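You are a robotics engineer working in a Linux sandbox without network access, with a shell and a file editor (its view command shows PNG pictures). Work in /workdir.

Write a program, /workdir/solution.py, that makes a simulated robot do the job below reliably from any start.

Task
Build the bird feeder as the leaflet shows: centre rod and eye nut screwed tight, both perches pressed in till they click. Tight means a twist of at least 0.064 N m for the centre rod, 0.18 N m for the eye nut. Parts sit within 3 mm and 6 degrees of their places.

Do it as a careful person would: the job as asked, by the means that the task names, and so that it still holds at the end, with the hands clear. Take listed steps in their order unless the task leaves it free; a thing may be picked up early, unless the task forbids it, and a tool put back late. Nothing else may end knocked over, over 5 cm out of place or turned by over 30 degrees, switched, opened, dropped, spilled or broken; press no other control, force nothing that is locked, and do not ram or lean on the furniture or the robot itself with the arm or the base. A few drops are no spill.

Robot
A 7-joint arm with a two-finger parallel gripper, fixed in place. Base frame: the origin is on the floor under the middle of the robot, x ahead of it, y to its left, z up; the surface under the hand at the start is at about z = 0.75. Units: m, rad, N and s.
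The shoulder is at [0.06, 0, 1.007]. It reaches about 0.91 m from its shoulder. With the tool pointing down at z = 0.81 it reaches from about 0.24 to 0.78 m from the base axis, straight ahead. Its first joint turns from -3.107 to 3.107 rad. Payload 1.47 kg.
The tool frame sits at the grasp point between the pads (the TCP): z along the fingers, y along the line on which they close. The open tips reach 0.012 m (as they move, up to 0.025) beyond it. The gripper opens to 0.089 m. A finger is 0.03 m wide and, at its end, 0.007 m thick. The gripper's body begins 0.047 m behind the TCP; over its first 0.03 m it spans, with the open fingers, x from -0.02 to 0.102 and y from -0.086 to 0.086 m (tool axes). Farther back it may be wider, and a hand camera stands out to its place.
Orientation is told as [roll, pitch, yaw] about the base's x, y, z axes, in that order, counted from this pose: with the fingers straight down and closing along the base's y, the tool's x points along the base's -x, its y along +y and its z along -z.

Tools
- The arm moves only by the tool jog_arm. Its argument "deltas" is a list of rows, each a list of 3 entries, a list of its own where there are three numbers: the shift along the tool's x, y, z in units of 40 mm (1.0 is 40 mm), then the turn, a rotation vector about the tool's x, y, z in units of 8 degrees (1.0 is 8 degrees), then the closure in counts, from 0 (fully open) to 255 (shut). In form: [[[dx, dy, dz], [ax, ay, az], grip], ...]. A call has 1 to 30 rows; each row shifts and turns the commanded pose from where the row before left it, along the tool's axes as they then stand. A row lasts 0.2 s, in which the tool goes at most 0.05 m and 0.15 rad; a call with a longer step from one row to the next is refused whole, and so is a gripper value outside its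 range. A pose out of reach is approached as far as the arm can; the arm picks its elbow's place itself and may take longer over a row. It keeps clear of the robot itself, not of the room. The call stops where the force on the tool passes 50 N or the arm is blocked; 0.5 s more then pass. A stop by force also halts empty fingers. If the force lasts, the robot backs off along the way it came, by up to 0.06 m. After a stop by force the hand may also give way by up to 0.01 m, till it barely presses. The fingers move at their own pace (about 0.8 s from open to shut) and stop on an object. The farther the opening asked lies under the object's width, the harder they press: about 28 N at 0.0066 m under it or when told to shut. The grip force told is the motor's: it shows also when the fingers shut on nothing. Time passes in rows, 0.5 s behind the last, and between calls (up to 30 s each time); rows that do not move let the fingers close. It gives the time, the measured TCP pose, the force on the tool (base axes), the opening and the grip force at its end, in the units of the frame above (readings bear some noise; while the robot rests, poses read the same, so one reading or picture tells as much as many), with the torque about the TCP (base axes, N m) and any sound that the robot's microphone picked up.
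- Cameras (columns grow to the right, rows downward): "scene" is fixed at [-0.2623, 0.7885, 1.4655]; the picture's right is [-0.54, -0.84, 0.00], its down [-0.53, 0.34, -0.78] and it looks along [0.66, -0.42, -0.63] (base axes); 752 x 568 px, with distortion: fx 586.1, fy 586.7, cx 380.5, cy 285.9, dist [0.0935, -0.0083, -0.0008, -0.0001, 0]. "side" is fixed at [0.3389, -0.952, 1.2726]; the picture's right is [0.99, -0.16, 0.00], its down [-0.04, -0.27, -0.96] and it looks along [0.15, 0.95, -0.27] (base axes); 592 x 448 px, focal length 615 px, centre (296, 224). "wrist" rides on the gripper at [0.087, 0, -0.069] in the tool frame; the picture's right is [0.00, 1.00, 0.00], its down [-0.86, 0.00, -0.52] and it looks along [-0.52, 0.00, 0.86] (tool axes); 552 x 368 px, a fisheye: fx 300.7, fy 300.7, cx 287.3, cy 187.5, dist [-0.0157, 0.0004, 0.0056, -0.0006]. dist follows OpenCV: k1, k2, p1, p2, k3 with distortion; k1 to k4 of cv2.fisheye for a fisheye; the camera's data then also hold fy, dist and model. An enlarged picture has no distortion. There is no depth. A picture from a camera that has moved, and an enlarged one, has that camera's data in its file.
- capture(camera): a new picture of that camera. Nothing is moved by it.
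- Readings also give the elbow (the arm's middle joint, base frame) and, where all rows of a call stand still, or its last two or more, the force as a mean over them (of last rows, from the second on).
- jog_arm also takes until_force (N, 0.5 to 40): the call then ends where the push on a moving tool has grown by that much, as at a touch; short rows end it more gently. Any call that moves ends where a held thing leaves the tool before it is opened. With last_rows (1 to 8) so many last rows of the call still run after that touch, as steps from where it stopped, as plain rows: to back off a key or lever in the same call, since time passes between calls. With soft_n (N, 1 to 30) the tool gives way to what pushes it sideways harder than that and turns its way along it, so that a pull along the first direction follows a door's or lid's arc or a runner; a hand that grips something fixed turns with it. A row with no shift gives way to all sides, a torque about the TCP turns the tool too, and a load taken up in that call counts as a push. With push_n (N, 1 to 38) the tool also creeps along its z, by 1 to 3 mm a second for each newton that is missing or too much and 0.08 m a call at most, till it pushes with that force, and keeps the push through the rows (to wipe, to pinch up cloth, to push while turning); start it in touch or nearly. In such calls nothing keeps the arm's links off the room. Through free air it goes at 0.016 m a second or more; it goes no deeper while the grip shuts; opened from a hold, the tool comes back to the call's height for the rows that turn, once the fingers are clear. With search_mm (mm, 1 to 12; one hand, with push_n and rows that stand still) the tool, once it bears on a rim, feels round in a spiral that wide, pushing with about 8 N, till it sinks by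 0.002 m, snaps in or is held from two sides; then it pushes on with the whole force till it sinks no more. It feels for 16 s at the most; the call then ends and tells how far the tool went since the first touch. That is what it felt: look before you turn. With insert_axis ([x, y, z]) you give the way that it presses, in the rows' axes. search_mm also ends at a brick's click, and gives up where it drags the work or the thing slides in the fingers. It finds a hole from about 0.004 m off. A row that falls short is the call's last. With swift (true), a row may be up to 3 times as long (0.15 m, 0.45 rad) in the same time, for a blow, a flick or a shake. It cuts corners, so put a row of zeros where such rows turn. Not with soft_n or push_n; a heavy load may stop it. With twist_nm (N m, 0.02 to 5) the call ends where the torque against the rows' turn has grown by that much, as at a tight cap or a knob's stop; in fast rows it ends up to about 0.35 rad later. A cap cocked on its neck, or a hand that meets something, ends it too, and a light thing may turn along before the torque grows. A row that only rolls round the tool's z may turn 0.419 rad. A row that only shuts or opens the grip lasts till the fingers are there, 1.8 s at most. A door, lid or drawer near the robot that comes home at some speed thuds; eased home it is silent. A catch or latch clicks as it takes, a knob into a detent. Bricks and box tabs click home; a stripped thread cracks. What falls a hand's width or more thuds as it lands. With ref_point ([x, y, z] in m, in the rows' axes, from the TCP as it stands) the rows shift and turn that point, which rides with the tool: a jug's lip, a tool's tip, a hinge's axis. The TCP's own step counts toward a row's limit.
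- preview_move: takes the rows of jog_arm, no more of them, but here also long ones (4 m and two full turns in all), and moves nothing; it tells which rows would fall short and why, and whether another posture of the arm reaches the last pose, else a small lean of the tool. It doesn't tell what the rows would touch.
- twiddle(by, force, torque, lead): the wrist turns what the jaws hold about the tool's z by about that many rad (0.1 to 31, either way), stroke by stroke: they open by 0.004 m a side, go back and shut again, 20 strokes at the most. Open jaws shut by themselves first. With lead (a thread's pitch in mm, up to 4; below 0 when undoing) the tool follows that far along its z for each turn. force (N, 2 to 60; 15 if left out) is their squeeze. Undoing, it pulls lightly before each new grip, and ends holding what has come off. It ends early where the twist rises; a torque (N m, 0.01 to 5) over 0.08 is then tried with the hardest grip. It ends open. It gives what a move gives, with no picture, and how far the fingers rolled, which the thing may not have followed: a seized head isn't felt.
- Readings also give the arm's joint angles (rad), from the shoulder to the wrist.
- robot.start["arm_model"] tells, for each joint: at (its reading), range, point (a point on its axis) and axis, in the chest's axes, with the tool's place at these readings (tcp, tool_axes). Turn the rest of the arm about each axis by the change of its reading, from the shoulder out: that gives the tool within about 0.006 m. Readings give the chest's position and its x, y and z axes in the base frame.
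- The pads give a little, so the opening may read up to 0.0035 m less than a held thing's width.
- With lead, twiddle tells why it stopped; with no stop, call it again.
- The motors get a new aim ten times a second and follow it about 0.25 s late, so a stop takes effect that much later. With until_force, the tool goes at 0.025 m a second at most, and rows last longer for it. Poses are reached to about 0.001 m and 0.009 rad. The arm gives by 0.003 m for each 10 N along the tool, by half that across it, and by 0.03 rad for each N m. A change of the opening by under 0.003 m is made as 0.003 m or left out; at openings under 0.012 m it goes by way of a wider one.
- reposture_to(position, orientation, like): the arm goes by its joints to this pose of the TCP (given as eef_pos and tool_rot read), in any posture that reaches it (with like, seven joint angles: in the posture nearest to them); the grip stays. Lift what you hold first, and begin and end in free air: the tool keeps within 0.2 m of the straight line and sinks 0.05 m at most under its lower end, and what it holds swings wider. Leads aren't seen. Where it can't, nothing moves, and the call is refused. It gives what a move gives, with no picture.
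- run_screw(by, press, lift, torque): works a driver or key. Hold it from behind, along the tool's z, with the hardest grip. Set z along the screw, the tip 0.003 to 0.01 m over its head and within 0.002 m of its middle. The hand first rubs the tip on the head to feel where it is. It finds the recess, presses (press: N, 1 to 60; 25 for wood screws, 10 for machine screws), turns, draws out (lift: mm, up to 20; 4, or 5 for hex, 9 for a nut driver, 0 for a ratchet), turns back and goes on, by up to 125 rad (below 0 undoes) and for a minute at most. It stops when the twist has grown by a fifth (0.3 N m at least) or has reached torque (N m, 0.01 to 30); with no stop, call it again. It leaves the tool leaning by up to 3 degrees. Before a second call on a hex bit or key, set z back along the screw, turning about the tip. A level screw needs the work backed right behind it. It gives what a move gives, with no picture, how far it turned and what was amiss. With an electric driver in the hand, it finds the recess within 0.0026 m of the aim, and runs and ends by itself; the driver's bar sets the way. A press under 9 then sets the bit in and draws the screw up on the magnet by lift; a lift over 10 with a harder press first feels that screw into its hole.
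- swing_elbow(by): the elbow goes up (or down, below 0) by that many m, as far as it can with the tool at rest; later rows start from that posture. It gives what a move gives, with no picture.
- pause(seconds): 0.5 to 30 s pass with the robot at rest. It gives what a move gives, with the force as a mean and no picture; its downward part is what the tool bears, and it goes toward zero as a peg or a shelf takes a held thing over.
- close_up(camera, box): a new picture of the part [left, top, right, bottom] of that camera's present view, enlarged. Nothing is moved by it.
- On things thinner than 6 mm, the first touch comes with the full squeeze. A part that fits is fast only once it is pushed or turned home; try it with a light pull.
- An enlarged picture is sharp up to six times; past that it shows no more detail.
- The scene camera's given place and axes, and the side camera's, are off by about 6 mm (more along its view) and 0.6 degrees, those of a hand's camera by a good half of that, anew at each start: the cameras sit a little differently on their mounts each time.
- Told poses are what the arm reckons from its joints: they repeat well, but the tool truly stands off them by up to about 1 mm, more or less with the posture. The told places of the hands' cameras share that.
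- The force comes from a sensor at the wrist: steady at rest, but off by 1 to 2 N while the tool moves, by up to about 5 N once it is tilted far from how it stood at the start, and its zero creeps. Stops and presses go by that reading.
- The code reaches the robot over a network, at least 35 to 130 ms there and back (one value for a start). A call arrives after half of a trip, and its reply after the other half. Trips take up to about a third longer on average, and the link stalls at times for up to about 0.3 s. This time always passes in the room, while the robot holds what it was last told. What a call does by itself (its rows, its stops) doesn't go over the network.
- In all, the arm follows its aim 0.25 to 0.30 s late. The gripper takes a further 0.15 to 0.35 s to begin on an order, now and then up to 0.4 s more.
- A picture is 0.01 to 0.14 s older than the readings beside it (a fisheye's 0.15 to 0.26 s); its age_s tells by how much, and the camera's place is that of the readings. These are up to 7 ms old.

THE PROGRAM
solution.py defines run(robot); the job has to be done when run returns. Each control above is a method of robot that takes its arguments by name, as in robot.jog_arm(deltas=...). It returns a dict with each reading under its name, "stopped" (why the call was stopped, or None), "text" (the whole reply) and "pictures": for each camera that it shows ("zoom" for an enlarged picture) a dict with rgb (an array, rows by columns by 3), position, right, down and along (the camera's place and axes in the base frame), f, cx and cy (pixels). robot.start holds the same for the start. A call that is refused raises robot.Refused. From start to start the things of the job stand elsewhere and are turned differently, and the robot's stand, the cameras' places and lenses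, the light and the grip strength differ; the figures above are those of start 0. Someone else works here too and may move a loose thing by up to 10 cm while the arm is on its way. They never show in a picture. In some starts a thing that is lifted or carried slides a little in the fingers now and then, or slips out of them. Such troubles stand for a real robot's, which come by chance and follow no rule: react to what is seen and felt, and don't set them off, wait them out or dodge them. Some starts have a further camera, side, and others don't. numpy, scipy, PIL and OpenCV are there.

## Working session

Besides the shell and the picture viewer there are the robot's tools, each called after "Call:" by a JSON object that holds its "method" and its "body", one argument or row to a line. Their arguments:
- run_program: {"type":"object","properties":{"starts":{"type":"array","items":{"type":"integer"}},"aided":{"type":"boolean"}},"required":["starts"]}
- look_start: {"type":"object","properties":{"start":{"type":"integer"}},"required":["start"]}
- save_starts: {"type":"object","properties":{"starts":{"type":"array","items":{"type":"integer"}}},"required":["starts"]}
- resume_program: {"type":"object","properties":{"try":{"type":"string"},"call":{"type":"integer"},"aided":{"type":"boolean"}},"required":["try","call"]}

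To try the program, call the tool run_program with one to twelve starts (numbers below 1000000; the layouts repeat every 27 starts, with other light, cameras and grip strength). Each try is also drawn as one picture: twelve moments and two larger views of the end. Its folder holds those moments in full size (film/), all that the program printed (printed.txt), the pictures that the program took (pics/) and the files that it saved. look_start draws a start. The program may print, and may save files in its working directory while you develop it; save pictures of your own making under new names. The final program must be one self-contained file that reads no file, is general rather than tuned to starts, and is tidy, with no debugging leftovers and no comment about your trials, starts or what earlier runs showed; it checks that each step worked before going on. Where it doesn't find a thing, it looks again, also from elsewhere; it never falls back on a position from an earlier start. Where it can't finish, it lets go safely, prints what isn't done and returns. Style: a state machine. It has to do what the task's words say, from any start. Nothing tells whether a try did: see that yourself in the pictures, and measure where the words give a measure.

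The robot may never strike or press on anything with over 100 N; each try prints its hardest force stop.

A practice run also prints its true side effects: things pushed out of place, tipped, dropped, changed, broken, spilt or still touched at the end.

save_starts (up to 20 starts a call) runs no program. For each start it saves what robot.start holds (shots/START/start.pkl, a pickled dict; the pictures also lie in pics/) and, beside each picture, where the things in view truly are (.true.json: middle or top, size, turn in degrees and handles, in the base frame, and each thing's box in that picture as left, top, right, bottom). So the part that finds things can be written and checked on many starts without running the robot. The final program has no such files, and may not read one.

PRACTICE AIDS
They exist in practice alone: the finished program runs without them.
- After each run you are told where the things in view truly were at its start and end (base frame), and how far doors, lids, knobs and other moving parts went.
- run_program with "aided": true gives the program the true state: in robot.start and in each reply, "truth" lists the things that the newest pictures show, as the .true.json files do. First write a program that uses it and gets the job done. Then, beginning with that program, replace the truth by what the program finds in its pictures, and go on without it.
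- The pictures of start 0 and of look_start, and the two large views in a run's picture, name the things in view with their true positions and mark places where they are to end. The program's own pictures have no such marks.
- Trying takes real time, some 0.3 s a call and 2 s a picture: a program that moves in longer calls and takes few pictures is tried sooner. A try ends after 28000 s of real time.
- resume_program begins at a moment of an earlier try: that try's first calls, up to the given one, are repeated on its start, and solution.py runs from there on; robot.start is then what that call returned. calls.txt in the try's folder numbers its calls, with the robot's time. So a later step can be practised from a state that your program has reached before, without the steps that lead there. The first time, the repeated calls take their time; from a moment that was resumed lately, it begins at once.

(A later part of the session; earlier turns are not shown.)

```bash
cd /workdir/dev; cat src/e_find.py src/f_world.py src/g_eyes.py
```

```text
# ----------------------------------------------------------------------------------------------
# Finding things
# ----------------------------------------------------------------------------------------------
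def find_floor(views, height):
    """The pose of the board, from the wooden rectangle of the feeder floor, or None."""
    cell = 4.0
    xs, ys = np.meshgrid(np.arange(-100, 1000, cell), np.arange(-900, 900, cell))
    grid = np.stack([xs, ys, np.full_like(xs, height + FLOOR_TOP)], -1)
    offsets = np.stack(np.meshgrid(*[np.arange(-48, 49) * cell] * 2), -1)
    best = Sighting(None, 0.7, 0)
    for view in views:
        wood = cv2.remap(view.tint("wood"), view.project(grid).astype(np.float32), None, cv2.INTER_LINEAR)
        peaks = []
        for yaw in rad(np.arange(0, 180, 5)):
            outside = (np.abs(offsets @ turn(Z * yaw)[:2, :2]) - (120, 95)).max(-1)
            stencil = (outside < 0) - 0.7 * ((outside > 5) & (outside < 35))
            match = cv2.filter2D(wood, -1, stencil.astype(np.float32))
            row, column = np.unravel_index(match.argmax(), match.shape)
            peaks.append((match.max(), yaw, xs[row, column], ys[row, column]))
        _, yaw, x, y = max(peaks)
        seen = fit(FLOOR, shift(x, y, height) @ turn(Z * yaw), [view], (12, 12, 5, 0.3, 0.3, 4))
        if seen.share > best.share and view.shows(view.project(apply(seen.pose, FLOOR.corners))).mean() > 0.6:
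            best = seen
    return best.pose


def find_leaflet(views, board, others):
    """The pose of the leaflet in the board's frame, from its white border, or None."""
    left, right, _, top_left = np.array(LEAFLET.lines)[:, 0]
    along, up, shares = unit(right - left), unit(top_left - left), np.linspace(0.03, 0.97, 12)[:, None]
    border = np.concatenate([left + shares * (right - left), left + shares * (top_left - left),
                             right + shares * (top_left - left)])
    inward = np.repeat([up, along, -along], len(shares), axis=0)
    x, y, yaw = np.mgrid[-280:281:10, 150:421:6, -30:31:3].reshape(3, -1, 1)
    cos, sin = np.cos(rad(yaw)), np.sin(rad(yaw))

    def whiteness(view, points):
        points = np.stack([x + cos * points[:, 0] - sin * points[:, 1], y + sin * points[:, 0] + cos * points[:, 1],
                           0 * x + points[:, 2] + TABLE_TOP], -1)
        return np.log(view.colours(apply(board, points)).min(-1) + 20)

    contrast = sum(np.nan_to_num(np.clip(whiteness(view, border + 7 * inward) - whiteness(view, border - 7 * inward),
                                         -0.7, 0.7)).mean(1) for view in views)
    best = contrast.argmax()
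    guess = board @ shift(x[best, 0], y[best, 0], TABLE_TOP) @ turn(Z * rad(yaw[best, 0]))
    seen = fit(LEAFLET, guess, views, (12, 12, 2, 1, 0.3, 3), others)
    return inverse(board) @ seen.pose if contrast[best] > 0.12 * len(views) and seen.share > 0.3 else None


class Hunt:
    """Looks in pictures for a sort of part, among the pixels of its colour that nothing known accounts for."""

    def __init__(self, kind, views, bench, *skipped):
        self.kind, self.views, self.bench = kind, views, bench
        self.others = bench.things(*skipped)
        alike = [part.shape for part in bench.parts if part.kind.colour == kind.colour] + [LEAFLET]
        alike += {"wood": [FLOOR], "grey": [FITTINGS]}.get(kind.colour, [])
        self.maps = []
        for view in views:
            view = view.reduced(700)
            tint = cv2.morphologyEx(view.tint(kind.colour), cv2.MORPH_CLOSE, np.ones((3, 3), np.uint8))
            view.tones = np.dstack([0.15 * cv2.GaussianBlur(tint, (0, 0), 1.0)] * 3)
            evidence = 2 * tint - 1
            for shape, pose in [*self.others, *view.blockers]:
                if shape in alike or shape not in (BOARD, FLOOR, FITTINGS):
                    covered = cv2.dilate(view.silhouette(shape, pose), np.ones((5, 5), np.uint8)) > 0
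                    evidence[covered & ((evidence < 0) | (shape in alike))] = 0
            self.maps.append((view, evidence))

    def leads(self):
        """Places on the bench where a patch of the colour is seen, each with the map that shows it best."""
        size = np.sort(np.ptp(self.kind.shape.bounds, axis=0))
        found = []
        for index, (view, evidence) in enumerate(self.maps):
            patches = cv2.morphologyEx((evidence > 0.2).astype(np.uint8), cv2.MORPH_CLOSE, np.ones((3, 3), np.uint8))
            _, _, stats, centres = cv2.connectedComponentsWithStats(patches)
            for area, centre in zip(stats[1:, cv2.CC_STAT_AREA], centres[1:]):
                point = view.on_level(centre, self.bench.level + size[0] / 2)
                way = point - view.eye
                area = area * (np.linalg.norm(way) / view.focal) ** 2 * (unit(way) @ view.pose[:3, 2]) ** 3
                if area > 0.2 * size[0] * size[2] and self.bench.holds(point):
                    found.append((min(area / (size[0] * size[2]), 1) * -way[2] / (way @ way), point, index))
        leads = []
        for _, point, index in sorted(found, key=lambda lead: -lead[0]):
            if sum(np.linalg.norm(point - other) < 20 + size[2] / 4 for other, _ in leads) < 2:
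                leads.append((point, index))
        return leads[:8]

    def stencil(self, view, pose):
        """The silhouette, weighed against a band round it."""
        inside = view.silhouette(self.kind.shape, pose)
        width = int(5 * view.focal / np.linalg.norm(pose[:3, 3] - view.eye)) + 1
        band = cv2.dilate(inside, np.ones((2 * width + 1,) * 2, np.uint8)) - inside
        return inside, band

    def match(self, pose):
        """How well a pose accounts for the colour: 1 at best."""
        gain, weight = 0.0, 1e-6
        for view, evidence in self.maps:
            inside, band = self.stencil(view, pose)
            gain += (evidence * inside).sum() - (np.maximum(evidence, 0) * band).sum()
            weight += (0.2 * inside + 0.8 * (evidence != 0) * inside).sum()
        return gain / weight

    def guesses(self, point, index):
        """Resting poses at a lead, each slid to where it covers most of the colour."""
        view, evidence = self.maps[index]
        shape = self.kind.shape
        reach = int((15 + 0.25 * np.ptp(shape.bounds, axis=0).max()) * view.focal / np.linalg.norm(point - view.eye))
        padded = np.pad(evidence, reach)
        for rest in self.kind.rests:
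            guesses = []
            for turned in self.kind.headings(rest, 24):
                centre = apply(turned, shape.centre)
                pose = shift(point[0] - centre[0], point[1] - centre[1], self.bench.ground(point)) @ turned
                inside, band = self.stencil(view, pose)
                left, top, width, height = cv2.boundingRect(inside + band)
                if width:
                    window = padded[top:top + height + 2 * reach, left:left + width + 2 * reach]
                    inside, band = (mask[top:top + height, left:left + width].astype(np.float32) for mask in (inside, band))
                    gain = (cv2.matchTemplate(window, inside, cv2.TM_CCORR)
                            - cv2.matchTemplate(np.maximum(window, 0), band, cv2.TM_CCORR))
                    _, best, _, offset = cv2.minMaxLoc(gain)
                    centre = apply(pose, shape.centre)
                    moved = view.on_level(view.project(centre) + offset - reach, centre[2])
                    guesses.append((best, shift(moved - centre) @ pose))
            chosen = []
            for _, pose in sorted(guesses, key=lambda guess: -guess[0]):
                if len(chosen) < 2 and all(apart(pose, other)[1] > 0.9 for other in chosen):
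                    chosen.append(pose)
            yield from chosen

    def fitted(self, pose, views, spread):
        shape = self.kind.shape
        centre = apply(pose, shape.centre)
        views = [view for view in views if view.shows(view.project(centre))]
        return fit(shape, pose, views, spread, self.others, inverse(pose) @ shift(centre))

    def levelled(self, pose):
        """The pose laid flat on the ground, in the resting pose that is nearest to it."""
        shape = self.kind.shape
        ups = [(pose @ twin)[:3, :3] @ rest[2, :3] for twin in self.kind.twins for rest in self.kind.rests]
        up = max(ups, key=lambda up: up[2])
        centre = apply(pose, shape.centre)
        pose = about(centre, unit(np.cross(up, Z)) * angle_between(up, Z)) @ pose
        return raised(pose, self.bench.ground(centre) - apply(pose, shape.corners)[:, 2].min())

    def best(self, near=None, extra=()):
        """The likeliest pose of such a part, near a point if one is given, or None."""
        leads = [lead for lead in self.leads() if near is None or np.linalg.norm(lead[0] - near) < 130]
        guesses = sorted((pose for lead in leads for pose in self.guesses(*lead)), key=lambda pose: -self.match(pose))
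        guesses = guesses[:4 + 2 * len(self.kind.rests)]
        flat = [self.fitted(pose, self.views, (3, 3, 0.3, 0.2, 0.2, 6)) for pose in guesses]
        guesses, patches = [*extra, *guesses], [view for view, _ in self.maps]
        for keep, spread in ((4, (5, 5, 8, 12, 12, 10)), (3, (3, 3, 5, 12, 12, 6))):
            moved = [self.fitted(pose, patches, spread).pose for pose in guesses]
            guesses = [max(pair, key=self.match) for pair in zip(guesses, moved)]
            guesses = sorted(guesses, key=lambda pose: -self.match(pose))[:keep]
        free = [self.fitted(pose, self.views, (1.5, 1.5, 2, 3, 3, 3)) for pose in [*guesses, *extra]]
        flat += [self.fitted(self.levelled(seen.pose), self.views, (1.5, 1.5, 0.3, 0.2, 0.2, 3)) for seen in free]
        rated = [(self.match(seen.pose) * seen.share * favour, seen)
                 for sightings, favour in ((flat, 1.05), (free, 1.0)) for seen in sightings]
        merit, seen = max(rated, key=lambda item: item[0], default=(0, None))
        trace("hunt", len(leads), [round(float(m), 2) for m, _ in rated], seen and seen.share)
        return seen.pose if merit > 0.1 else None


def facing_mouth(pose, views):
    """A cup's pose, turned end for end if need be, from a view that faces one of its ends; None if none does."""
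    facing, end, view = max(((unit(view.eye - apply(end, 32 * Z)) @ end[:3, 2], end, view)
                             for end in (pose, pose @ OTHER_END) for view in views), key=lambda item: item[0])
    *inside, rim = (np.log(view.colours(apply(end, ring(32 * Z, radius)))[:, :2].sum(1) + 20)
                    for radius in (4, 8, 12, 15.5))
    darker = np.percentile(rim, 60) - np.percentile(inside, 25)
    trace("mouth", facing, darker)
    return None if facing < 0.55 or np.isnan(darker) else end if darker > 0.45 else end @ OTHER_END


# ----------------------------------------------------------------------------------------------
# The bench, and ways across it
# ----------------------------------------------------------------------------------------------
class Bench:
    """What is known of the things before the robot."""

    HEIGHT = 762.0

    def __init__(self):
        self.board = None
        self.leaflet = None
        self.parts = kit()

    def pose(self, part):
        return self.board @ part.pose

    def note(self, part, pose):
        part.pose = inverse(self.board) @ pose

    def things(self, *skipped):
        """Shapes with their poses in the base frame."""
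        if self.board is None:
            return []
        things = [(shape, self.board) for shape in (BOARD, FLOOR, FITTINGS) if shape not in skipped]
        things += [(part.shape, self.pose(part)) for part in self.parts
                   if part.pose is not None and part not in skipped]
        return things + ([] if self.leaflet is None else [(LEAFLET, self.board @ self.leaflet)])

    @property
    def level(self):
        return self.HEIGHT if self.board is None else self.board[2, 3]

    def holds(self, point):
        """Whether a point lies on the board or so near it that a part may be there."""
        x, y, _ = apply(inverse(self.board), point)
        return abs(x) < 560 and -260 < y < 340

    def ground(self, point):
        """The height of the surface under a point."""
        x, y, _ = apply(inverse(self.board), point)
        top = FLOOR_TOP if abs(x) < 120 and abs(y) < 95 else 0 if abs(x) < 410 and abs(y + 5) < 165 else TABLE_TOP
        return self.level + top

    def room(self, shape, pose, things, limit):
        """How far a shape stays from the table and the things, counted up to the limit."""
        limit = min(limit, apply(pose, shape.corners)[:, 2].min() - self.level - TABLE_TOP)
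        back = inverse(pose)
        for other, place in things:
            if limit <= 0:
                break
            limit = shape.room(other, back @ place, limit)
        return limit


class Pilot:
    """Takes the hand, and what it holds, across the bench."""

    CLEARANCES = (100.0, 175.0, 235.0)

    def __init__(self, arm, bench):
        self.arm, self.bench = arm, bench
        self.load, self.held = None, None

    def bodies(self):
        """The shapes that ride with the tool, with their poses in its frame."""
        bodies = [(hand_shape(round(self.arm.gap)), np.eye(4))]
        return bodies + ([] if self.load is None else [(self.load.shape, self.held)])

    def room(self, tool, limit=15.0):
        things = self.bench.things(self.load)
        for shape, pose in self.bodies():
            limit = self.bench.room(shape, tool @ pose, things, limit)
        return limit

    def is_free(self, way):
        """Whether a way keeps its distance from all things, but for straight above its ends."""
        poses = steps(way, 12.0, 0.12)
        gone = np.cumsum([0] + [np.linalg.norm((b - a)[:2, 3]) + 100 * apart(a, b)[1]
                                for a, b in itertools.pairwise(poses)])
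        first, last = (min(self.room(pose), 4) - 1.5 for pose in (poses[0], poses[-1]))
        needs = np.minimum(12.0, np.minimum(first + 0.2 * gone, last + 0.2 * (gone[-1] - gone)))
        return all(self.room(pose, need + 0.1) >= need for pose, need in zip(poses, needs) if need > 0)

    def overhead(self, pose, clearance):
        """A pose above this one with all that the arm carries so high over the board, if the arm reaches it."""
        lowest = min(apply(pose @ place, shape.corners)[:, 2].min() for shape, place in self.bodies())
        return self.arm.over(pose, self.bench.level + clearance - lowest)

    def ways(self, start, goal):
        distance, angle = apart(start, goal)
        if np.linalg.norm((goal - start)[:2, 3]) < 50 and angle < 0.5:
            yield [goal]
        across = self.arm.route(start, goal)
        for clearance in self.CLEARANCES:
            yield [self.overhead(pose, clearance) for pose in [start, *across]] + [goal]
        middle = shift(np.append(400 * unit((start + goal)[:2, 3]), self.bench.level + 300))
        for turned in (start, goal):
            middle[:3, :3] = turned[:3, :3]
            if self.arm.kinematics.solve(middle) is not None:
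                across = self.arm.route(start, middle) + self.arm.route(middle, goal)
                yield [self.overhead(pose, self.CLEARANCES[1]) for pose in [start, *across]] + [goal]

    def can_stand(self, tool, room):
        return self.arm.kinematics.solve(tool) is not None and self.room(tool, room) >= room

    def travel(self, goal):
        start = self.arm.aim
        for way in self.ways(start, goal):
            if self.is_free([start, *way]):
                if len(way) > 1 and self.room(way[-2], 20) >= 20:
                    self.arm.move(*way[:-1])
                    self.arm.untwist()
                    way = way[-1:]
                return self.arm.move(*way)
        raise Setback("there is no free way")


# ----------------------------------------------------------------------------------------------
# The cameras
# ----------------------------------------------------------------------------------------------
class Eyes:
    """Takes pictures with the hand camera, whose true place on its mount it works out, and with the fixed ones."""

    def __init__(self, robot, arm, bench, pilot):
        self.robot, self.arm, self.bench, self.pilot = robot, arm, bench, pilot
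        self.lenses = robot.start["pictures"]
        self.mount = inverse(arm.pose) @ View(self.lenses["wrist"]).pose
        self.correction = np.eye(4)
        self.fixed = {name: View(picture) for name, picture in self.lenses.items() if name != "wrist"}

    def hand_view(self, picture):
        fingers = Shape()
        fingers.solids = hand_shape(round(self.arm.gap)).solids[:12]
        return View(picture, self.correction, [(fingers, self.arm.pose)])

    def wide(self):
        self.arm.calm()
        return self.hand_view(self.robot.capture(camera="wrist")["pictures"]["wrist"])

    def enlarged(self, camera, pixels, margin):
        """An enlarged picture of the part of a camera's view that holds these pixels."""
        size = np.array(self.lenses[camera]["rgb"].shape[1::-1])
        low, high = np.clip([pixels.min(0) - margin, pixels.max(0) + margin], 0, size)
        half = np.maximum((high - low) / 2, 46)
        middle = np.clip((low + high) / 2, half, size - half)
        box = np.concatenate([middle - half, middle + half]).round().astype(int).tolist()
        return self.robot.close_up(camera=camera, box=box)["pictures"]["zoom"]

    def close(self, points, margin=8):
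        """An enlarged picture of these points from the hand camera."""
        self.arm.calm()
        lens = self.lenses["wrist"]
        local = apply(inverse(self.arm.pose @ self.mount), points)
        sideways = np.linalg.norm(local[:, :2], axis=1, keepdims=True) + 1e-9
        pixels = local[:, :2] / sideways * np.arctan2(sideways, local[:, 2:]) * lens["f"] + (lens["cx"], lens["cy"])
        return self.hand_view(self.enlarged("wrist", pixels, margin))

    def from_the_room(self, points=None):
        """Pictures from the fixed cameras, whole or enlarged round the points."""
        self.arm.calm()
        views = []
        for camera, whole in self.fixed.items():
            if points is None:
                picture = self.robot.capture(camera=camera)["pictures"][camera]
            else:
                picture = self.enlarged(camera, whole.project(points), 12)
            views.append(View(picture, inverse(whole.told) @ whole.pose, self.arm.body()))
        return views

    def standpoint(self, target, distance, azimuth, slant):
        """The tool's pose with the camera looking at a target, towards an azimuth and so far off the vertical."""
        along = pointing(azimuth, slant)
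        return frame(target - distance * along, pointing(azimuth, slant + np.pi / 2), along) @ inverse(self.mount)

    def go_to_see(self, target, distance, azimuth, slant, most=180):
        """Brings the camera before a target, as near to the wanted direction as the arm can. Says whether it could."""
        veers = [veer for veer in (0, 15, -15, 30, -30, 50, -50, 75, -75, 110, -110, 180) if abs(veer) <= most]
        choices = itertools.product(veers, (0, -15, 15, 30), (0, 60))
        for veer, dip, back in sorted(choices, key=lambda c: abs(c[0]) + 1.5 * abs(c[1]) + 0.5 * c[2]):
            tool = self.standpoint(target, distance + back, azimuth + rad(veer), slant + rad(dip))
            if self.pilot.can_stand(tool, 25):
                self.pilot.travel(tool)
                return True
        return False

    def look_at(self, centre, shape, azimuth, slant, most=180):
        """A close picture, in a list, of a shape with its middle at this point; no picture if the arm can't."""
        radius = np.linalg.norm(np.ptp(shape.bounds, axis=0)) / 2
        if self.go_to_see(centre, 190 + 1.3 * radius, azimuth, slant, most):
            return [self.close(ball(centre, radius + 8), 4)]
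        return []

    def look_round(self, centre, shape):
        """Close pictures of a shape from above and from one side."""
        return joined(self.look_at(centre, shape, heading(centre) + rad(azimuth), rad(slant))
                      for azimuth, slant in ((140, 10), (220, 38)))

    def calibrate(self, views, height_known):
        """Fits the board's pose and the camera's place on its mount to pictures of the floor from all round.

        Returns by how much the pictures still disagree.
        """
        start = self.bench.board
        spread = np.array([30, 30, 0.1 if height_known else 30, 0.002, 0.002, 0.1, 4, 4, 8, 0.008, 0.008, 0.008])
        doubt = (5, 5, 5, 1, 1, 1.5) if height_known else (12, 12, 10, 1, 1, 1.5)
        sights = [(view, fit(FLOOR, start, [view], doubt)) for view in views]
        marks = FLOOR.corners[FLOOR.corners[:, 2] > 1]
        sights = [(view, apply(inverse(view.pose) @ seen.pose, marks)) for view, seen in sights if seen.share > 0.6]
        if len(sights) < 3:
            raise Setback("the floor is not seen well enough")

        def misses(guess):
            errors = []
            for view, found in sights:
                expected = apply(inverse(view.told @ motion(guess[6:])) @ start @ motion(guess[:6]), marks)
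                errors.append((expected[:, :2] * found[:, 2:] / expected[:, 2:] - found[:, :2]).ravel() / 0.3)
            return np.concatenate([*errors, guess / spread])

        best = least_squares(misses, np.zeros(12), x_scale=spread, loss="soft_l1").x
        best = least_squares(misses, best, x_scale=spread, loss="cauchy").x
        self.bench.board, self.correction = start @ motion(best[:6]), motion(best[6:])
        for view in views:
            view.pose = view.told @ self.correction
        return 0.3 * np.median(np.abs(misses(best)[:-12]))

    def calibrate_room(self):
        """Moves the fixed cameras so that they see the floor where it is, and does without those that don't."""
        board, fixed = self.bench.board, {}
        for (camera, whole), view in zip(self.fixed.items(), self.from_the_room(apply(board, FLOOR.corners))):
            seen = fit(FLOOR, board, [view], (14, 14, 10, 0.5, 0.5, 0.7), self.bench.things(FLOOR, BOARD))
            trace("room", camera, seen.share, seen.length, deg6(difference(board, seen.pose)))
            if seen.share > 0.55 and seen.length > 30:
                whole.pose = whole.told @ inverse(view.told) @ board @ inverse(seen.pose) @ view.pose
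                fixed[camera] = whole
        self.fixed = fixed

    def show_to_room(self):
        """Holds what is in the fingers up, with its face to a fixed camera, if the arm can."""
        for whole, place, veer, lean in itertools.product(
                self.fixed.values(), ((0, -60, 230), (0, -60, 280), (0, 0, 280)), rad([0, 25, -25]), rad([25, 10])):
            spot = apply(self.bench.board, place)
            azimuth = heading(whole.eye - spot) + veer
            face = pointing(azimuth, lean + np.pi / 2)
            tool = frame(spot, face * np.copysign(1, face @ self.arm.aim[:3, 1]), pointing(azimuth, lean))
            if whole.shows(whole.project(ball(spot, 90))).all() and self.pilot.can_stand(tool, 20):
                return self.pilot.travel(tool)
```

```bash
cd /workdir/dev; cat src/h_plan.py; cat harness.py mk.py core.py
```

```text
# ----------------------------------------------------------------------------------------------
# Choosing grips
# ----------------------------------------------------------------------------------------------
Stance = collections.namedtuple("Stance", "cost pose opening")
Plan = collections.namedtuple("Plan", "cost grip take put final")


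class Planner:
    """Chooses how to take a part and how to set it down, within reach and clear of all things."""

    STEEPEST = rad(68)
    HOVER = 48

    def __init__(self, arm, bench):
        self.arm, self.bench = arm, bench

    def stance(self, part, grip, pose, margins, rise, bound=np.inf):
        """The best of the equal poses of a part for this grip, with the opening for it, or None.

        The open fingers keep one of the margins from the part, and the hand can rise so far straight up.
        """
        things = self.bench.things(part)
        choices = []
        for twin in part.kind.twins:
            tool = pose @ twin @ grip.pose
            lean = angle_between(tool[:3, 2], -Z)
            if lean < self.STEEPEST:
                choices.append(((lean / rad(35)) ** 2 + 1.5 * max(-tool[2, 0], 0), pose @ twin, tool))
        best = None
        for cost, turned, tool in sorted(choices, key=lambda choice: choice[0]):
            if cost >= bound - 0.02:
                break
            for margin in margins:
                opening = min(round(grip.width + 2 * margin), int(WIDE_OPEN))
                room = 8.0
                for gap, height in [(round(grip.width), 0)] + [(opening, k) for k in np.arange(0, rise + 1, 12)]:
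                    room = self.bench.room(hand_shape(gap), raised(tool, height), things, room)
                    if room < 0.4:
                        break
                total = cost + 1.5 / room - 1.5 / 8 + 4 / margin - 4 / margins[0] if room >= 0.4 else np.inf
                if total < bound:
                    total += self.strain(tool, rise)
                if total < bound:
                    best, bound = Stance(total, turned, opening), total
                if room > 4:
                    break
        return best

    def strain(self, tool, rise):
        """The cost of a pose for the arm: without bounds where it is out of reach."""
        low = self.arm.kinematics.solve(tool)
        high = None if low is None else self.arm.kinematics.solve(raised(tool, rise))
        if high is None or abs(high[6] - low[6]) > 1:
            return np.inf
        return 2 * max(0.95 - high[3], 0) + max(abs(low[6]) - 2.5, 0) + 0.3 * max(abs(low[4]) - 0.8, 0)

    def take(self, part, grip, pose, bound=np.inf):
        return self.stance(part, grip._replace(pose=grip.skew @ grip.pose), pose, (8, 5, 3), self.HOVER, bound)

    def put(self, part, grip, pose, rise, bound=np.inf):
        return self.stance(part, grip, pose, (2,), rise, bound)

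    def direct(self, part, pose):
        """The best plan that takes a part from this pose to its place in one grip, or None."""
        best = None
        goal = self.bench.board @ raised(part.place, part.release)
        for grip in sorted(part.kind.grips, key=lambda grip: grip.cost):
            if part.twist and grip.pose[2, 2] > -0.999:
                continue
            bound = (np.inf if best is None else best.cost) - grip.cost
            take = self.take(part, grip, pose, bound)
            put = take and self.put(part, grip, goal, part.rim + 20, bound - take.cost)
            if put:
                best = Plan(grip.cost + take.cost + put.cost, grip, take, put, True)
        return best

    def press(self, part):
        """The tool's pose with the tips of the shut fingers on a perch that is in its place."""
        choices = [(grip.cost + stance.cost, stance.pose @ grip.pose) for grip in FINGERTIPS
                   if (stance := self.stance(part, grip, self.bench.board @ part.place, (0.5,), 36))]
        if not choices:
            raise Setback("it is out of reach")
        return min(choices, key=lambda choice: choice[0])[1]

    def spots(self, part):
        """Free places on the board, well apart and within easy reach, the best first."""
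        things = self.bench.things(part, BOARD)
        rated = []
        for x, y in itertools.product(range(-360, 361, 20), range(-125, 116, 20)):
            point = apply(self.bench.board, (x, y, 0))
            probes = point + np.outer((5, 60, 120), Z)
            room = min(shape.distance(apply(inverse(pose), probes), 90.0) for shape, pose in things)
            if room > 30:
                rated.append((room - abs(np.linalg.norm(point[:2]) - 470) / 5, point))
        spots = []
        for _, point in sorted(rated, key=lambda item: -item[0]):
            if len(spots) < 3 and all(np.linalg.norm(point - other) > 100 for other in spots):
                spots.append(point)
        return spots

    def indirect(self, part, pose, moves, spots):
        """A plan that sets a part down at a free spot, from where so many more moves bring it to its place."""
        kind = part.kind
        takes = [(grip, take) for grip in kind.grips if (take := self.take(part, grip, pose))]
        for rest, spot in itertools.product(kind.rests, spots):
            plans = []
            for turned in kind.headings(rest, 12):
                goal = shift(spot - apply(turned, kind.shape.centre) * (1, 1, 0)) @ turned
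                choices = [Plan(grip.cost + take.cost + put.cost, grip, take, put, False)
                           for grip, take in takes if (put := self.put(part, grip, goal, 36))]
                plans += sorted(choices, key=lambda plan: plan.cost)[:1]
            for plan in sorted(plans, key=lambda plan: plan.cost):
                if self.search(part, plan.put.pose, moves, spots):
                    return plan
        return None

    def search(self, part, pose, moves, spots):
        return self.direct(part, pose) if moves == 1 else self.indirect(part, pose, moves - 1, spots)

    def plan(self, part):
        """The first move of the shortest series that brings a part to its place."""
        pose = self.bench.pose(part)
        plan = self.direct(part, pose)
        for moves in (1, 2):
            plan = plan or self.indirect(part, pose, moves, self.spots(part))
        if plan is None:
            raise Setback("no grip was found")
        return plan



# ---------------- development harness ----------------
import base64, io, pickle, zlib, os, traceback
np.set_printoptions(suppress=True, linewidth=200, precision=2)
DEV = {"calls": 0, "n": 0, "robot": None, "log": None, "b": None}
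def deg6(d): return (np.array(d) * [1, 1, 1, 57.3, 57.3, 57.3]).round(2)
def trace(*a):
    f = lambda x: f"{x:.2f}" if isinstance(x, (float, np.floating)) else x
    if DEV["log"] is None: DEV["log"] = open("trace.txt", "w")
    print("   ", *map(f, a), file=DEV["log"], flush=True)
def show(views, shape, pose, others=()):
    for v in views:
        im = v.rgb.copy()
        for u in Probes(shape, pose, v, others, 2).pixels: cv2.circle(im, tuple(int(round(a * 8)) for a in u), 7, (0, 255, 255), -1, cv2.LINE_AA, 3)
        DEV["n"] += 1; cv2.imwrite(f"show_{DEV['calls']:04d}_{DEV['n']:03d}.jpg", im[..., ::-1])
ALWAYS = False
def true_at(b, pose):
    """true middle of the part less the believed one, in board axes, counted from the true floor"""
    if "truth" not in DEV: return ""
    c = apply(pose, b.part.shape.centre)
    word = {"first gable wall": "gable", "second gable wall": "gable", "first trough board": "trough", "second trough board": "trough"}.get(b.part.name, b.part.name.split()[-1])
    ts = [t for t in DEV["truth"] if word in t["name"]]; fl = [t for t in DEV["truth"] if "floor" in t["name"]]
    if not ts or not fl: return "no truth"
    t = min(ts, key=lambda t: np.linalg.norm(np.array(t["centre"]) * 1000 - c))
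    off = np.array(fl[0]["centre"]) * 1000 - apply(b.bench.board, (0, 0, 16))
    return f"TRUE {((np.array(t['centre']) * 1000 - off - c) @ b.bench.board[:3, :3]).round(1)} tilt {t.get('tilt')}/{np.degrees(angle_between(pose[:3, 2], Z)):.0f}"
class Proxy:
    def __init__(s, robot): s._r = robot; s.start = robot.start; s.Refused = robot.Refused
    def __getattr__(s, name):
        def call(**k):
            DEV["calls"] += 1
            r = getattr(s._r, name)(**k)
            if "truth" in r and "pictures" in r and r["pictures"]: DEV["truth"] = r["truth"] + [t for t in DEV.get("truth", []) if not any(u["name"] == t["name"] for u in r["truth"])]
            with open("replies.txt", "a") as f: print(DEV["calls"], name, {a: b for a, b in k.items() if a != "deltas"}, len(k.get("deltas", [])), r["text"][:1500].replace("\n", " | "), file=f)
            return r
        return call
def _named():
    g = globals(); d = {}
    for n, v in list(g.items()):
        if isinstance(v, (Kind, Shape)): d[n] = v
        if isinstance(v, Kind): d[n + ".shape"] = v.shape
    d["robot"] = DEV["robot"]; return d
class P(pickle.Pickler):
    def persistent_id(s, o):
        if isinstance(o, type) and o.__name__ in globals() and globals()[o.__name__] is o: return "class:" + o.__name__
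        return s.ids.get(id(o))
class U(pickle.Unpickler):
    def persistent_load(s, k): return globals()[k[6:]] if k.startswith("class:") else _named()[k]
View.__getstate__ = lambda s: {k: v for k, v in s.__dict__.items() if k not in ("smooth", "tones")}
def _set(s, d):
    s.__dict__.update(d); s.smooth = cv2.GaussianBlur(s.rgb.astype(np.float32), (0, 0), 0.8); s.tones = np.log(s.smooth + 25)
View.__setstate__ = _set
def dump(o):
    f = io.BytesIO(); p = P(f); p.ids = {id(v): k for k, v in _named().items()}; p.dump(o); return zlib.compress(f.getvalue(), 1)
def load(data): return U(io.BytesIO(zlib.decompress(data))).load()
def on_state(b, state):
    name = state.__name__; part = b.part.name if b.part else ""
    trace(f"[{DEV['calls']}] t={b.arm.reply['clock']:.0f} {name} {part}")
    b.truth = DEV.get("truth")
    open(f"ck_{DEV['calls']:04d}_{name}.bin", "wb").write(dump((b, name, DEV["calls"])))
    if STOP and eval(STOP): raise SystemExit
def run(robot):
    DEV["robot"] = Proxy(robot)
    if RESUME:
        b, name, DEV["calls"] = load(base64.b64decode(RESUME)); state = getattr(b, START or name)
        for part, fresh in zip(b.bench.parts, kit()): part.rim, part.release = fresh.rim, fresh.release
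        if "patch" in globals(): patch(b)
    else:
        b = Builder(DEV["robot"]); state = b.find_board
    try:
        b.work(state)
    except SystemExit: pass
    except Exception: trace(traceback.format_exc()[-1200:]); print("CRASH")
    trace("end", b.arm.reply["clock"])
#!/usr/bin/env python
"""mk.py [--resume run:call[:state]] [--stop expr] [--start state] [extra.py ...] -> dev solution.py"""
import argparse,glob,base64,py_compile
ap=argparse.ArgumentParser(); ap.add_argument('--resume'); ap.add_argument('--stop',default=''); ap.add_argument('--start',default=''); ap.add_argument('extra',nargs='*'); a=ap.parse_args()
s=''.join(open(f).read() for f in sorted(glob.glob('/workdir/dev/src/*.py')))+open('/workdir/dev/harness.py').read()+''.join(open(f).read() for f in a.extra)
r=''
if a.resume:
    run,call,*st=a.resume.split(':'); f=sorted(glob.glob(f'/workdir/runs/{run}*/ck_{int(call):04d}_{st[0] if st else "*"}.bin')); print(f); r=base64.b64encode(open(f[0],'rb').read()).decode()
open('/workdir/solution.py','w').write(s+f'\nSTOP={a.stop!r}\nSTART={a.start!r}\nRESUME={r!r}\n'); py_compile.compile('/workdir/solution.py',doraise=True)
import glob,os
_d=os.path.dirname(os.path.abspath(__file__))
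for _f in sorted(glob.glob(_d+'/src/*.py')):
    exec(compile(open(_f).read(),_f,'exec'))
exec(open(_d+'/harness.py').read())
def trace(*a): print('   ',*a)
def show(*a): pass
def ck(run,call,st='*'): return load(open(sorted(glob.glob(f'/workdir/runs/{run}*/ck_{call:04d}_{st}.bin'))[0],'rb').read())[0]
import pickle,json,time,sys
from mont import mont
np.set_printoptions(suppress=True,linewidth=160,precision=2)
def draw(view,items,others=(),k=1,im=None,col=(0,255,255)):
    im=cv2.resize(view.rgb,None,fx=k,fy=k,interpolation=cv2.INTER_CUBIC) if im is None else im
    for sh,T in items:
        pr=Probes(sh,T,view,others,2)
        for u in pr.pixels: cv2.circle(im,tuple(int(round(((a+0.5)*k-0.5)*8)) for a in u),7,col,-1,cv2.LINE_AA,3)
    return im
def truth(i):
    T={}
    for f in glob.glob(f'/workdir/shots/{i%27}/pics/*.true.json'):
        for x in json.load(open(f))['things']: T[(x['name'],tuple(x['centre']))]=x
    return list(T.values())
def trueboard(i):
    t=truth(i); rod=[x for x in t if 'rod' in x['name']][0]; pe=[x for x in t if 'perch' in x['name']][0]
    B=turn(Z*rad(pe['yaw'])); B[:3,3]=np.array(rod['centre'])*1000-B[:3,:3]@[-175,-105,0]; B[2,3]=762; return B
def startof(i): return pickle.load(open(f'/workdir/shots/{i}/start.pkl','rb'))
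def deg6(d): return (np.array(d)*[1,1,1,57.3,57.3,57.3]).round(2)
def pfit(fn,p,obs,psig=2.0,its=4,tsig=(3,3,3,.025,.025,.025)):
    """obs: list of (views, pose)"""
    from scipy.optimize import least_squares
    p=np.array(p,float); Ts=[o[1] for o in obs]; n=len(p)
    for it in range(its):
        data=[]; sh=fn(p); shs=[fn(p+0.01*e) for e in np.eye(n)]
        for k,(o,T) in enumerate(zip(obs,Ts)):
          for v in o[0]:
            pr=Probes(sh,T,v,(),14); of,w=pr.nearest([6,4,2,2,2,2,2,2][it]); eye=apply(inverse(T),v.eye); lines=sh.outline(eye)
            d=lines[:,1]-lines[:,0]; t=np.clip(((pr.points[:,None]-lines[:,0])*d).sum(2)/((d*d).sum(1)+1e-12),0,1)
            idx=np.linalg.norm(lines[:,0]+t[...,None]*d-pr.points[:,None],axis=2).argmin(1); t=t[np.arange(len(idx)),idx][:,None]
            pts=lambda L_:L_[idx,0]*(1-t)+L_[idx,1]*t
            Jp=np.array([((v.project(apply(T,pts(s.outline(eye))))-pr.pixels)*pr.across).sum(1)/0.01 for s in shs]).T
            data.append((k,of,w,pr.slopes,Jp))
        def res(x):
            return np.concatenate([np.sqrt(w)*(o-J@x[n+6*k:n+6+6*k]-Jp@x[:n]) for (k,o,w,J,Jp) in data]+[x[:n]/psig,x[n:]/np.tile(tsig,len(obs))])
        x=least_squares(res,np.zeros(n+6*len(obs)),loss='cauchy',f_scale=[2,1.5,.7,.7,.7,.7,.7,.7][it]).x
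        p=p+x[:n]; Ts=[T@motion(x[n+6*k:n+6+6*k]) for k,T in enumerate(Ts)]
    print(fn.__name__,p.round(2),np.median(abs(res(x))).round(2))
    return p,Ts
def picmap(run):
    """dev call number -> picture file (pictures that the program asked for)"""
    d=glob.glob(f'/workdir/runs/{run}*')[0]
    calls=[int(l.split()[0]) for l in open(d+'/replies.txt') if l.split()[1] in ('close_up','capture')]
    fs=sorted((f for f in glob.glob(d+'/pics/*.png') if not os.path.basename(f).startswith('000')),key=lambda f:int(os.path.basename(f).split('_')[0]))
    assert len(fs)==len(calls),(len(fs),len(calls))
    return dict(zip(calls,fs))
def pic(f):
    p=json.load(open(f[:-4]+'.json')); p['rgb']=cv2.imread(f)[...,::-1].copy(); return p
```

```bash
cd /workdir/dev; sed -n 1,300p src/i_build.py
```

```text
# ----------------------------------------------------------------------------------------------
# The job, as a state machine: each state does one step, checks it and returns the next state
# ----------------------------------------------------------------------------------------------
class Builder:
    PATIENCE = 16

    def __init__(self, robot):
        self.arm, self.bench = Arm(robot), Bench()
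        self.pilot, self.planner = Pilot(self.arm, self.bench), Planner(self.arm, self.bench)
        self.eyes = Eyes(robot, self.arm, self.bench, self.pilot)
        self.views = [View(picture) for picture in robot.start["pictures"].values()]
        self.part = self.plan = self.target = self.trouble = None
        self.tries = self.misses = self.measures = self.strokes = 0
        self.slack = 0.0

    def work(self, state):
        while state:
            on_state(self, state)
            try:
                state = state()
            except Setback as setback:
                trace("SETBACK", setback)
                self.trouble = setback
                self.tries += 1
                state = self.recover if self.tries < self.PATIENCE else self.give_up

    # ---- getting to know the bench ----

    def find_board(self):
        """Finds the feeder floor in the pictures at hand, else in new ones from all over the table."""
        bench = self.bench
        bench.board = None
        board = find_floor(self.views, bench.level)
        for bearing in rad([0, 45, -45, 90, -90]):
            spot = (450 * np.cos(bearing), 450 * np.sin(bearing), bench.level)
            if board is None and self.eyes.go_to_see(spot, 450, bearing + np.pi, 0):
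                board = find_floor([self.eyes.wide()], bench.level)
        if board is None:
            self.views = self.eyes.from_the_room()
            raise Setback("the feeder floor is not to be seen")
        bench.board = board if board[:3, 1] @ board[:3, 3] > 0 else board @ HALF_TURN
        return self.calibrate

    def calibrate(self):
        """Looks at the floor from all round, to learn how the hand camera sits."""
        board, self.views = self.bench.board, []
        way_round = 1 if self.arm.joints[6] < 0 else -1
        for azimuth, slant in rad([(40, 31), (110, 10), (180, 25), (250, 42), (320, 15)]):
            if self.eyes.go_to_see(apply(board, FLOOR_TOP * Z), 330, heading(board[:3, 3]) - way_round * azimuth, slant):
                self.views.append(self.eyes.close(apply(board, FLOOR.corners), 14))
        self.eyes.calibrate(self.views, height_known=False)
        return self.touch_floor

    def touch_floor(self):
        """Feels the height of the floor with the tips of the shut fingers."""
        arm, bench = self.arm, self.bench
        tools = [bench.board @ shift(x, -50, FLOOR_TOP + tip_depth(0)) @ yaw @ DOWN
                 for x in (92, -92) for yaw in turns_about(Z, 4)]
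        tools = [tool for tool in tools if self.pilot.can_stand(raised(tool, 15), 6)]
        if not tools:
            raise Setback("the floor is out of reach")
        tool = min(tools, key=lambda tool: apart(arm.aim, tool)[1])
        arm.closure_for(0)
        self.pilot.travel(raised(tool, 15))
        arm.trim()
        touched = arm.follow([raised(tool, -10)], step=1.2, until_force=2)
        bench.board = raised(bench.board, (arm.pose - tool)[2, 3])
        arm.rise(30)
        miss = self.eyes.calibrate(self.views, height_known=True)
        trace("calibrated", miss, bench.board[:3, 3], deg6(difference(UPRIGHT, self.eyes.correction)))
        if not touched or miss > 0.5:
            raise Setback("the floor is not where it was seen")
        arm.closure_for(WIDE_OPEN)
        return self.survey

    def overview(self):
        """Pictures of the whole board from above."""
        board, views = self.bench.board, []
        for x in (-330, -110, 110, 330):
            if self.eyes.go_to_see(apply(board, (x, 0, 0)), 380, heading(-board[:3, 1]), 0):
                views.append(self.eyes.close(apply(board, rectangle(x, 10, 0, 480, 480)), 0))
        return views

    def find(self, part, views):
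        """Notes where the pictures, or closer looks at what they hint at, show a part. Says whether they do."""
        hunt = Hunt(part.kind, views, self.bench)
        pose = hunt.best()
        for point, _ in hunt.leads() if pose is None else ():
            pose = Hunt(part.kind, self.eyes.look_round(point, part.shape), self.bench).best(point)
            if pose is not None:
                break
        if pose is not None:
            self.bench.note(part, pose)
            trace("found", part.name, part.pose[:3, 3], np.degrees(angle_between(part.pose[:3, 2], Z)))
        return pose is not None

    def survey(self):
        """Sees which way round the board lies, and where the leaflet and the loose parts are."""
        bench, views = self.bench, self.overview()
        racks = [fit(FITTINGS, board, views, (2, 2, 0.5, 0.1, 0.1, 0.5)) for board in (bench.board, bench.board @ HALF_TURN)]
        trace("racks", [round(float(r.share), 2) for r in racks])
        if racks[1].share > racks[0].share:
            bench.board = bench.board @ HALF_TURN
        self.eyes.calibrate_room()
        bench.leaflet = find_leaflet(views + self.eyes.from_the_room()[:1], bench.board, bench.things())
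        trace("leaflet", None if bench.leaflet is None else bench.leaflet[:3, 3])
        for part in sorted(bench.parts, key=lambda part: -np.ptp(part.shape.bounds, axis=0).prod()):
            if part.pose is None:
                self.find(part, views)
        return self.choose

    # ---- fetching a part ----

    def choose(self):
        """Goes on to the next step of the leaflet."""
        part = next((part for part in self.bench.parts if not part.fitted), None)
        if part is None:
            return self.inspect
        self.part, self.plan, self.tries, self.misses, self.strokes = part, None, 0, 0, 0
        return self.search if part.pose is None else self.locate

    def search(self):
        """Looks for the part round where it was last, then over the whole bench."""
        part, bench = self.part, self.bench
        last, part.pose = part.pose, None
        self.arm.closure_for(WIDE_OPEN)
        if last is not None:
            for pose in (part.place, part.rack):
                if pose is not None and np.linalg.norm((pose - last)[:2, 3]) < 40 and self.seen_at(pose) is not None:
                    part.pose = pose
                    return self.locate
            point = apply(bench.board, last[:3, 3] * (1, 1, 0))
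            if self.eyes.go_to_see(point, 380, heading(point) + np.pi, 0):
                if self.find(part, [self.eyes.close(ball(point, 190), 0)]):
                    return self.locate
        if self.find(part, self.overview()) or self.find(part, self.eyes.from_the_room()):
            return self.locate
        part.pose = last
        raise Setback("it is not to be seen")

    def seen_at(self, pose):
        """The part's pose, if a close look shows it at about this pose in its rack or its place; else None."""
        part, bench = self.part, self.bench
        self.views = self.eyes.look_round(apply(bench.board @ pose, part.shape.centre), part.shape)
        spread = (3, 3, 4, 3, 3, 3) if part.near(pose, part.place) else (2.5, 2.5, 0.3, 0.05, 0.05, 1)
        seen = fit(part.shape, bench.board @ pose, self.views, spread, bench.things(part, BOARD),
                   shift(part.shape.centre))
        trace("seen at", seen.share)
        return seen.pose if seen.share > 0.45 else None

    def locate(self):
        """Takes a close look at where the part is thought to be."""
        part, bench = self.part, self.bench
        pose = bench.pose(part)
        if part.near(part.pose, part.place) or part.near(part.pose, part.rack):
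            seen = self.seen_at(part.pose)
        else:
            centre = apply(pose, part.shape.centre)
            self.views = self.eyes.look_round(centre, part.shape)
            seen = Hunt(part.kind, self.views, bench, part).best(centre, [pose])
        if seen is None:
            raise Lost("it is not where it was")
        show(self.views, part.shape, seen, bench.things(part))
        trace("moved", deg6(difference(pose, seen)), true_at(self, seen))
        bench.note(part, self.mouth_known(seen) if part.kind is CUP else seen)
        if part.sits() and part.fast:
            part.fitted = True
            return self.choose
        return self.press if part.kind is PERCH and part.engaged() else self.take

    def mouth_known(self, pose):
        """A cup's pose with its mouth at the right end."""
        right = facing_mouth(pose, self.views)
        for side in SIDES:
            if right is None:
                views = self.eyes.look_at(apply(pose, CUP.shape.centre), CUP.shape, heading(side * pose[:3, 2]), rad(52), 30)
                right = facing_mouth(pose, self.views + views)
        return pose if right is None else right

    def take(self):
        """Has a last look from just above the part, and grips it."""
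        part, bench, arm = self.part, self.bench, self.arm
        self.tries += 1
        if self.tries >= self.PATIENCE:
            raise Setback("it does not come to its place")
        self.plan = plan = self.planner.plan(part)
        trace("plan", plan.cost, plan.final, apply(plan.grip.pose, (0, 0, tip_depth(plan.grip.width))), plan.grip.pose[:3, 2], np.degrees(apart(plan.grip.skew, UPRIGHT)[1]), plan.put.pose[2, :3])
        self.target, self.measures = inverse(bench.board) @ plan.put.pose, 0
        pose, grip, others = plan.take.pose, plan.grip.skew @ plan.grip.pose, bench.things(part)
        arm.closure_for(plan.take.opening)
        self.pilot.travel(raised(pose @ grip, Planner.HOVER))
        arm.trim()
        view = self.eyes.close(apply(pose, part.shape.corners), 14)
        level = inverse(pose) @ shift(apply(pose, part.shape.centre))
        seen = fit(part.shape, pose, [view], (2, 2, 0.3, 0.2, 0.2, 2), others, level)
        show([view], part.shape, seen.pose, others)
        trace("hover", seen.share, deg6(difference(pose @ level, seen.pose @ level)))
        if seen.share < 0.3:
            raise Setback("it has moved")
        tool = fit(part.shape, pose, [view, *self.views], (1, 1, 0.3, 0.1, 0.1, 1), others, level, search=False).pose @ grip
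        stopped = arm.follow([raised(tool, Planner.HOVER - 8), tool], step=5, until_force=5)
        if stopped and apart(arm.pose, tool)[0] > 2.5:
            raise Setback("the fingers met something")
        arm.set_gap(0)
        trace("gap", arm.gap, arm.force, deg6(difference(tool, arm.pose)), stopped)
        if not self.grips_it():
            raise Setback("the fingers did not get it")
        self.pilot.held = inverse(plan.grip.pose @ motion(difference(tool, arm.pose) * (1, 0, 1, 0, 1, 0)))
        if part.twist and part.engaged():
            return self.screw
        self.pilot.load, arm.snapped = part, False
        return self.lift

    def lift(self):
        """Lifts the part a little, and sets it down again for a new grip if it has slid far."""
        self.arm.rise(25)
        if not self.holding():
            raise Lost("it slipped out of the fingers")
        slide = self.slide_seen()
        if np.linalg.norm(slide[:3]) > 10 and self.tries < 6:
            trace("NOTE put back")
            self.allow_for(slide)
            self.turn_back()
            return self.set_down
        return self.carry

    def grips_it(self):
        width = self.plan.grip.width
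        return max(width - 3.5, 0.8) < self.arm.gap < width + 3

    def holding(self):
        return self.pilot.load is not None and self.grips_it()

    def tool_for(self, pose):
        """The tool's pose with the held part at this pose on the board."""
        return self.bench.board @ pose @ inverse(self.pilot.held)

    def tool_at(self, height):
        """The tool's pose with the held part so high over its target."""
        return self.tool_for(raised(self.target, height))

    def height(self):
        """How high the held part is over its target."""
        centre = self.part.shape.centre
        return (apply(self.arm.pose @ self.pilot.held, centre) - apply(self.bench.board @ self.target, centre))[2]

    def carry(self):
        """Brings the part over its place, or over the spot where it is to be set down for another grip."""
        goal = self.tool_at(self.part.rim + 15 if self.plan.final else 20)
        self.pilot.travel(self.arm.over(goal, 20))
        if not self.holding():
            raise Lost("it slipped out of the fingers")
        if self.arm.follow([goal], step=5, until_force=5):
            raise Setback("it meets something on its way down")
        return self.line_up if self.plan.final else self.set_down

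    def set_down(self):
        self.guide([raised(self.target, -8)], 3, step=2.5)
        self.state("set")
        self.part.pose = self.target
        self.let_go(self.plan.put.opening)
        return self.locate

    def see_floor(self, views, others):
        """Notes where the floor has got to between its fences."""
        floor = fit(FLOOR, self.bench.board, views, (1.5, 1.5, 0.2, 0.05, 0.05, 0.5), others)
        trace("floor", floor.share, floor.length, deg6(difference(self.bench.board, floor.pose)))
        if floor.share > 0.6 and floor.length > 50:
            self.bench.board = floor.pose

    def slide_seen(self):
        """How all cameras see the part to have slid along the pads and turned on them, as a motion at the pads."""
        part, held, tool = self.part, self.pilot.held, self.arm.pose
        corners = apply(tool @ held, part.shape.corners)
        corners = np.concatenate([corners, corners - 15 * Z])
        self.views = [view.reduced(2.5 * np.linalg.norm(corners.mean(0) - view.eye))
                      for view in [self.eyes.close(corners, 16), *self.eyes.from_the_room(corners)]]
        down, others = unit(tool[2, :3] * (-1, 0, -1)), self.bench.things(part, BOARD)
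        pads = inverse(held) @ PADS
        still = fit(part.shape, tool @ held, self.views, (1, 0.6, 1, 0.3, 0.7, 0.3), others, pads)
        slid = [fit(part.shape, tool @ shift(sunk * down) @ held, self.views, (7, 0.6, 7, 0.3, 8, 0.3), others, pads)
                for sunk in (0, 11, 22)]
        gains = [(support(seen) - support(still)) / (still.length + 1) for seen in slid]
        seen = slid[np.argmax(gains)]
        slide = difference(tool @ PADS, seen.pose @ pads) * (1, 0, 1, 0, 1, 0)
        trace("in hand", still.share, seen.share, still.length, np.array(gains), deg6(slide), true_at(self, tool @ held))
        if max(gains) > 0.03: show(self.views, part.shape, seen.pose, others)
        return slide * (seen.share > 0.45 and max(gains) > 0.03)

    def allow_for(self, slide):
        """Takes over so much of a slide as is more than the cameras' doubt."""
        slide = slide * np.repeat([np.linalg.norm(slide[:3]) > 2.5, abs(slide[4]) > rad(1.2)], 3)
        self.pilot.held = PADS @ motion(slide) @ inverse(PADS) @ self.pilot.held

    def line_up(self):
        """Looks at the floor, and whether the part has slid in the fingers."""
        part, bench, arm = self.part, self.bench, self.arm
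        arm.trim()
        self.see_floor([self.eyes.close(apply(bench.board, FLOOR.corners), 5)],
                       [*bench.things(part, FLOOR, BOARD), (part.shape, arm.pose @ self.pilot.held)])
```

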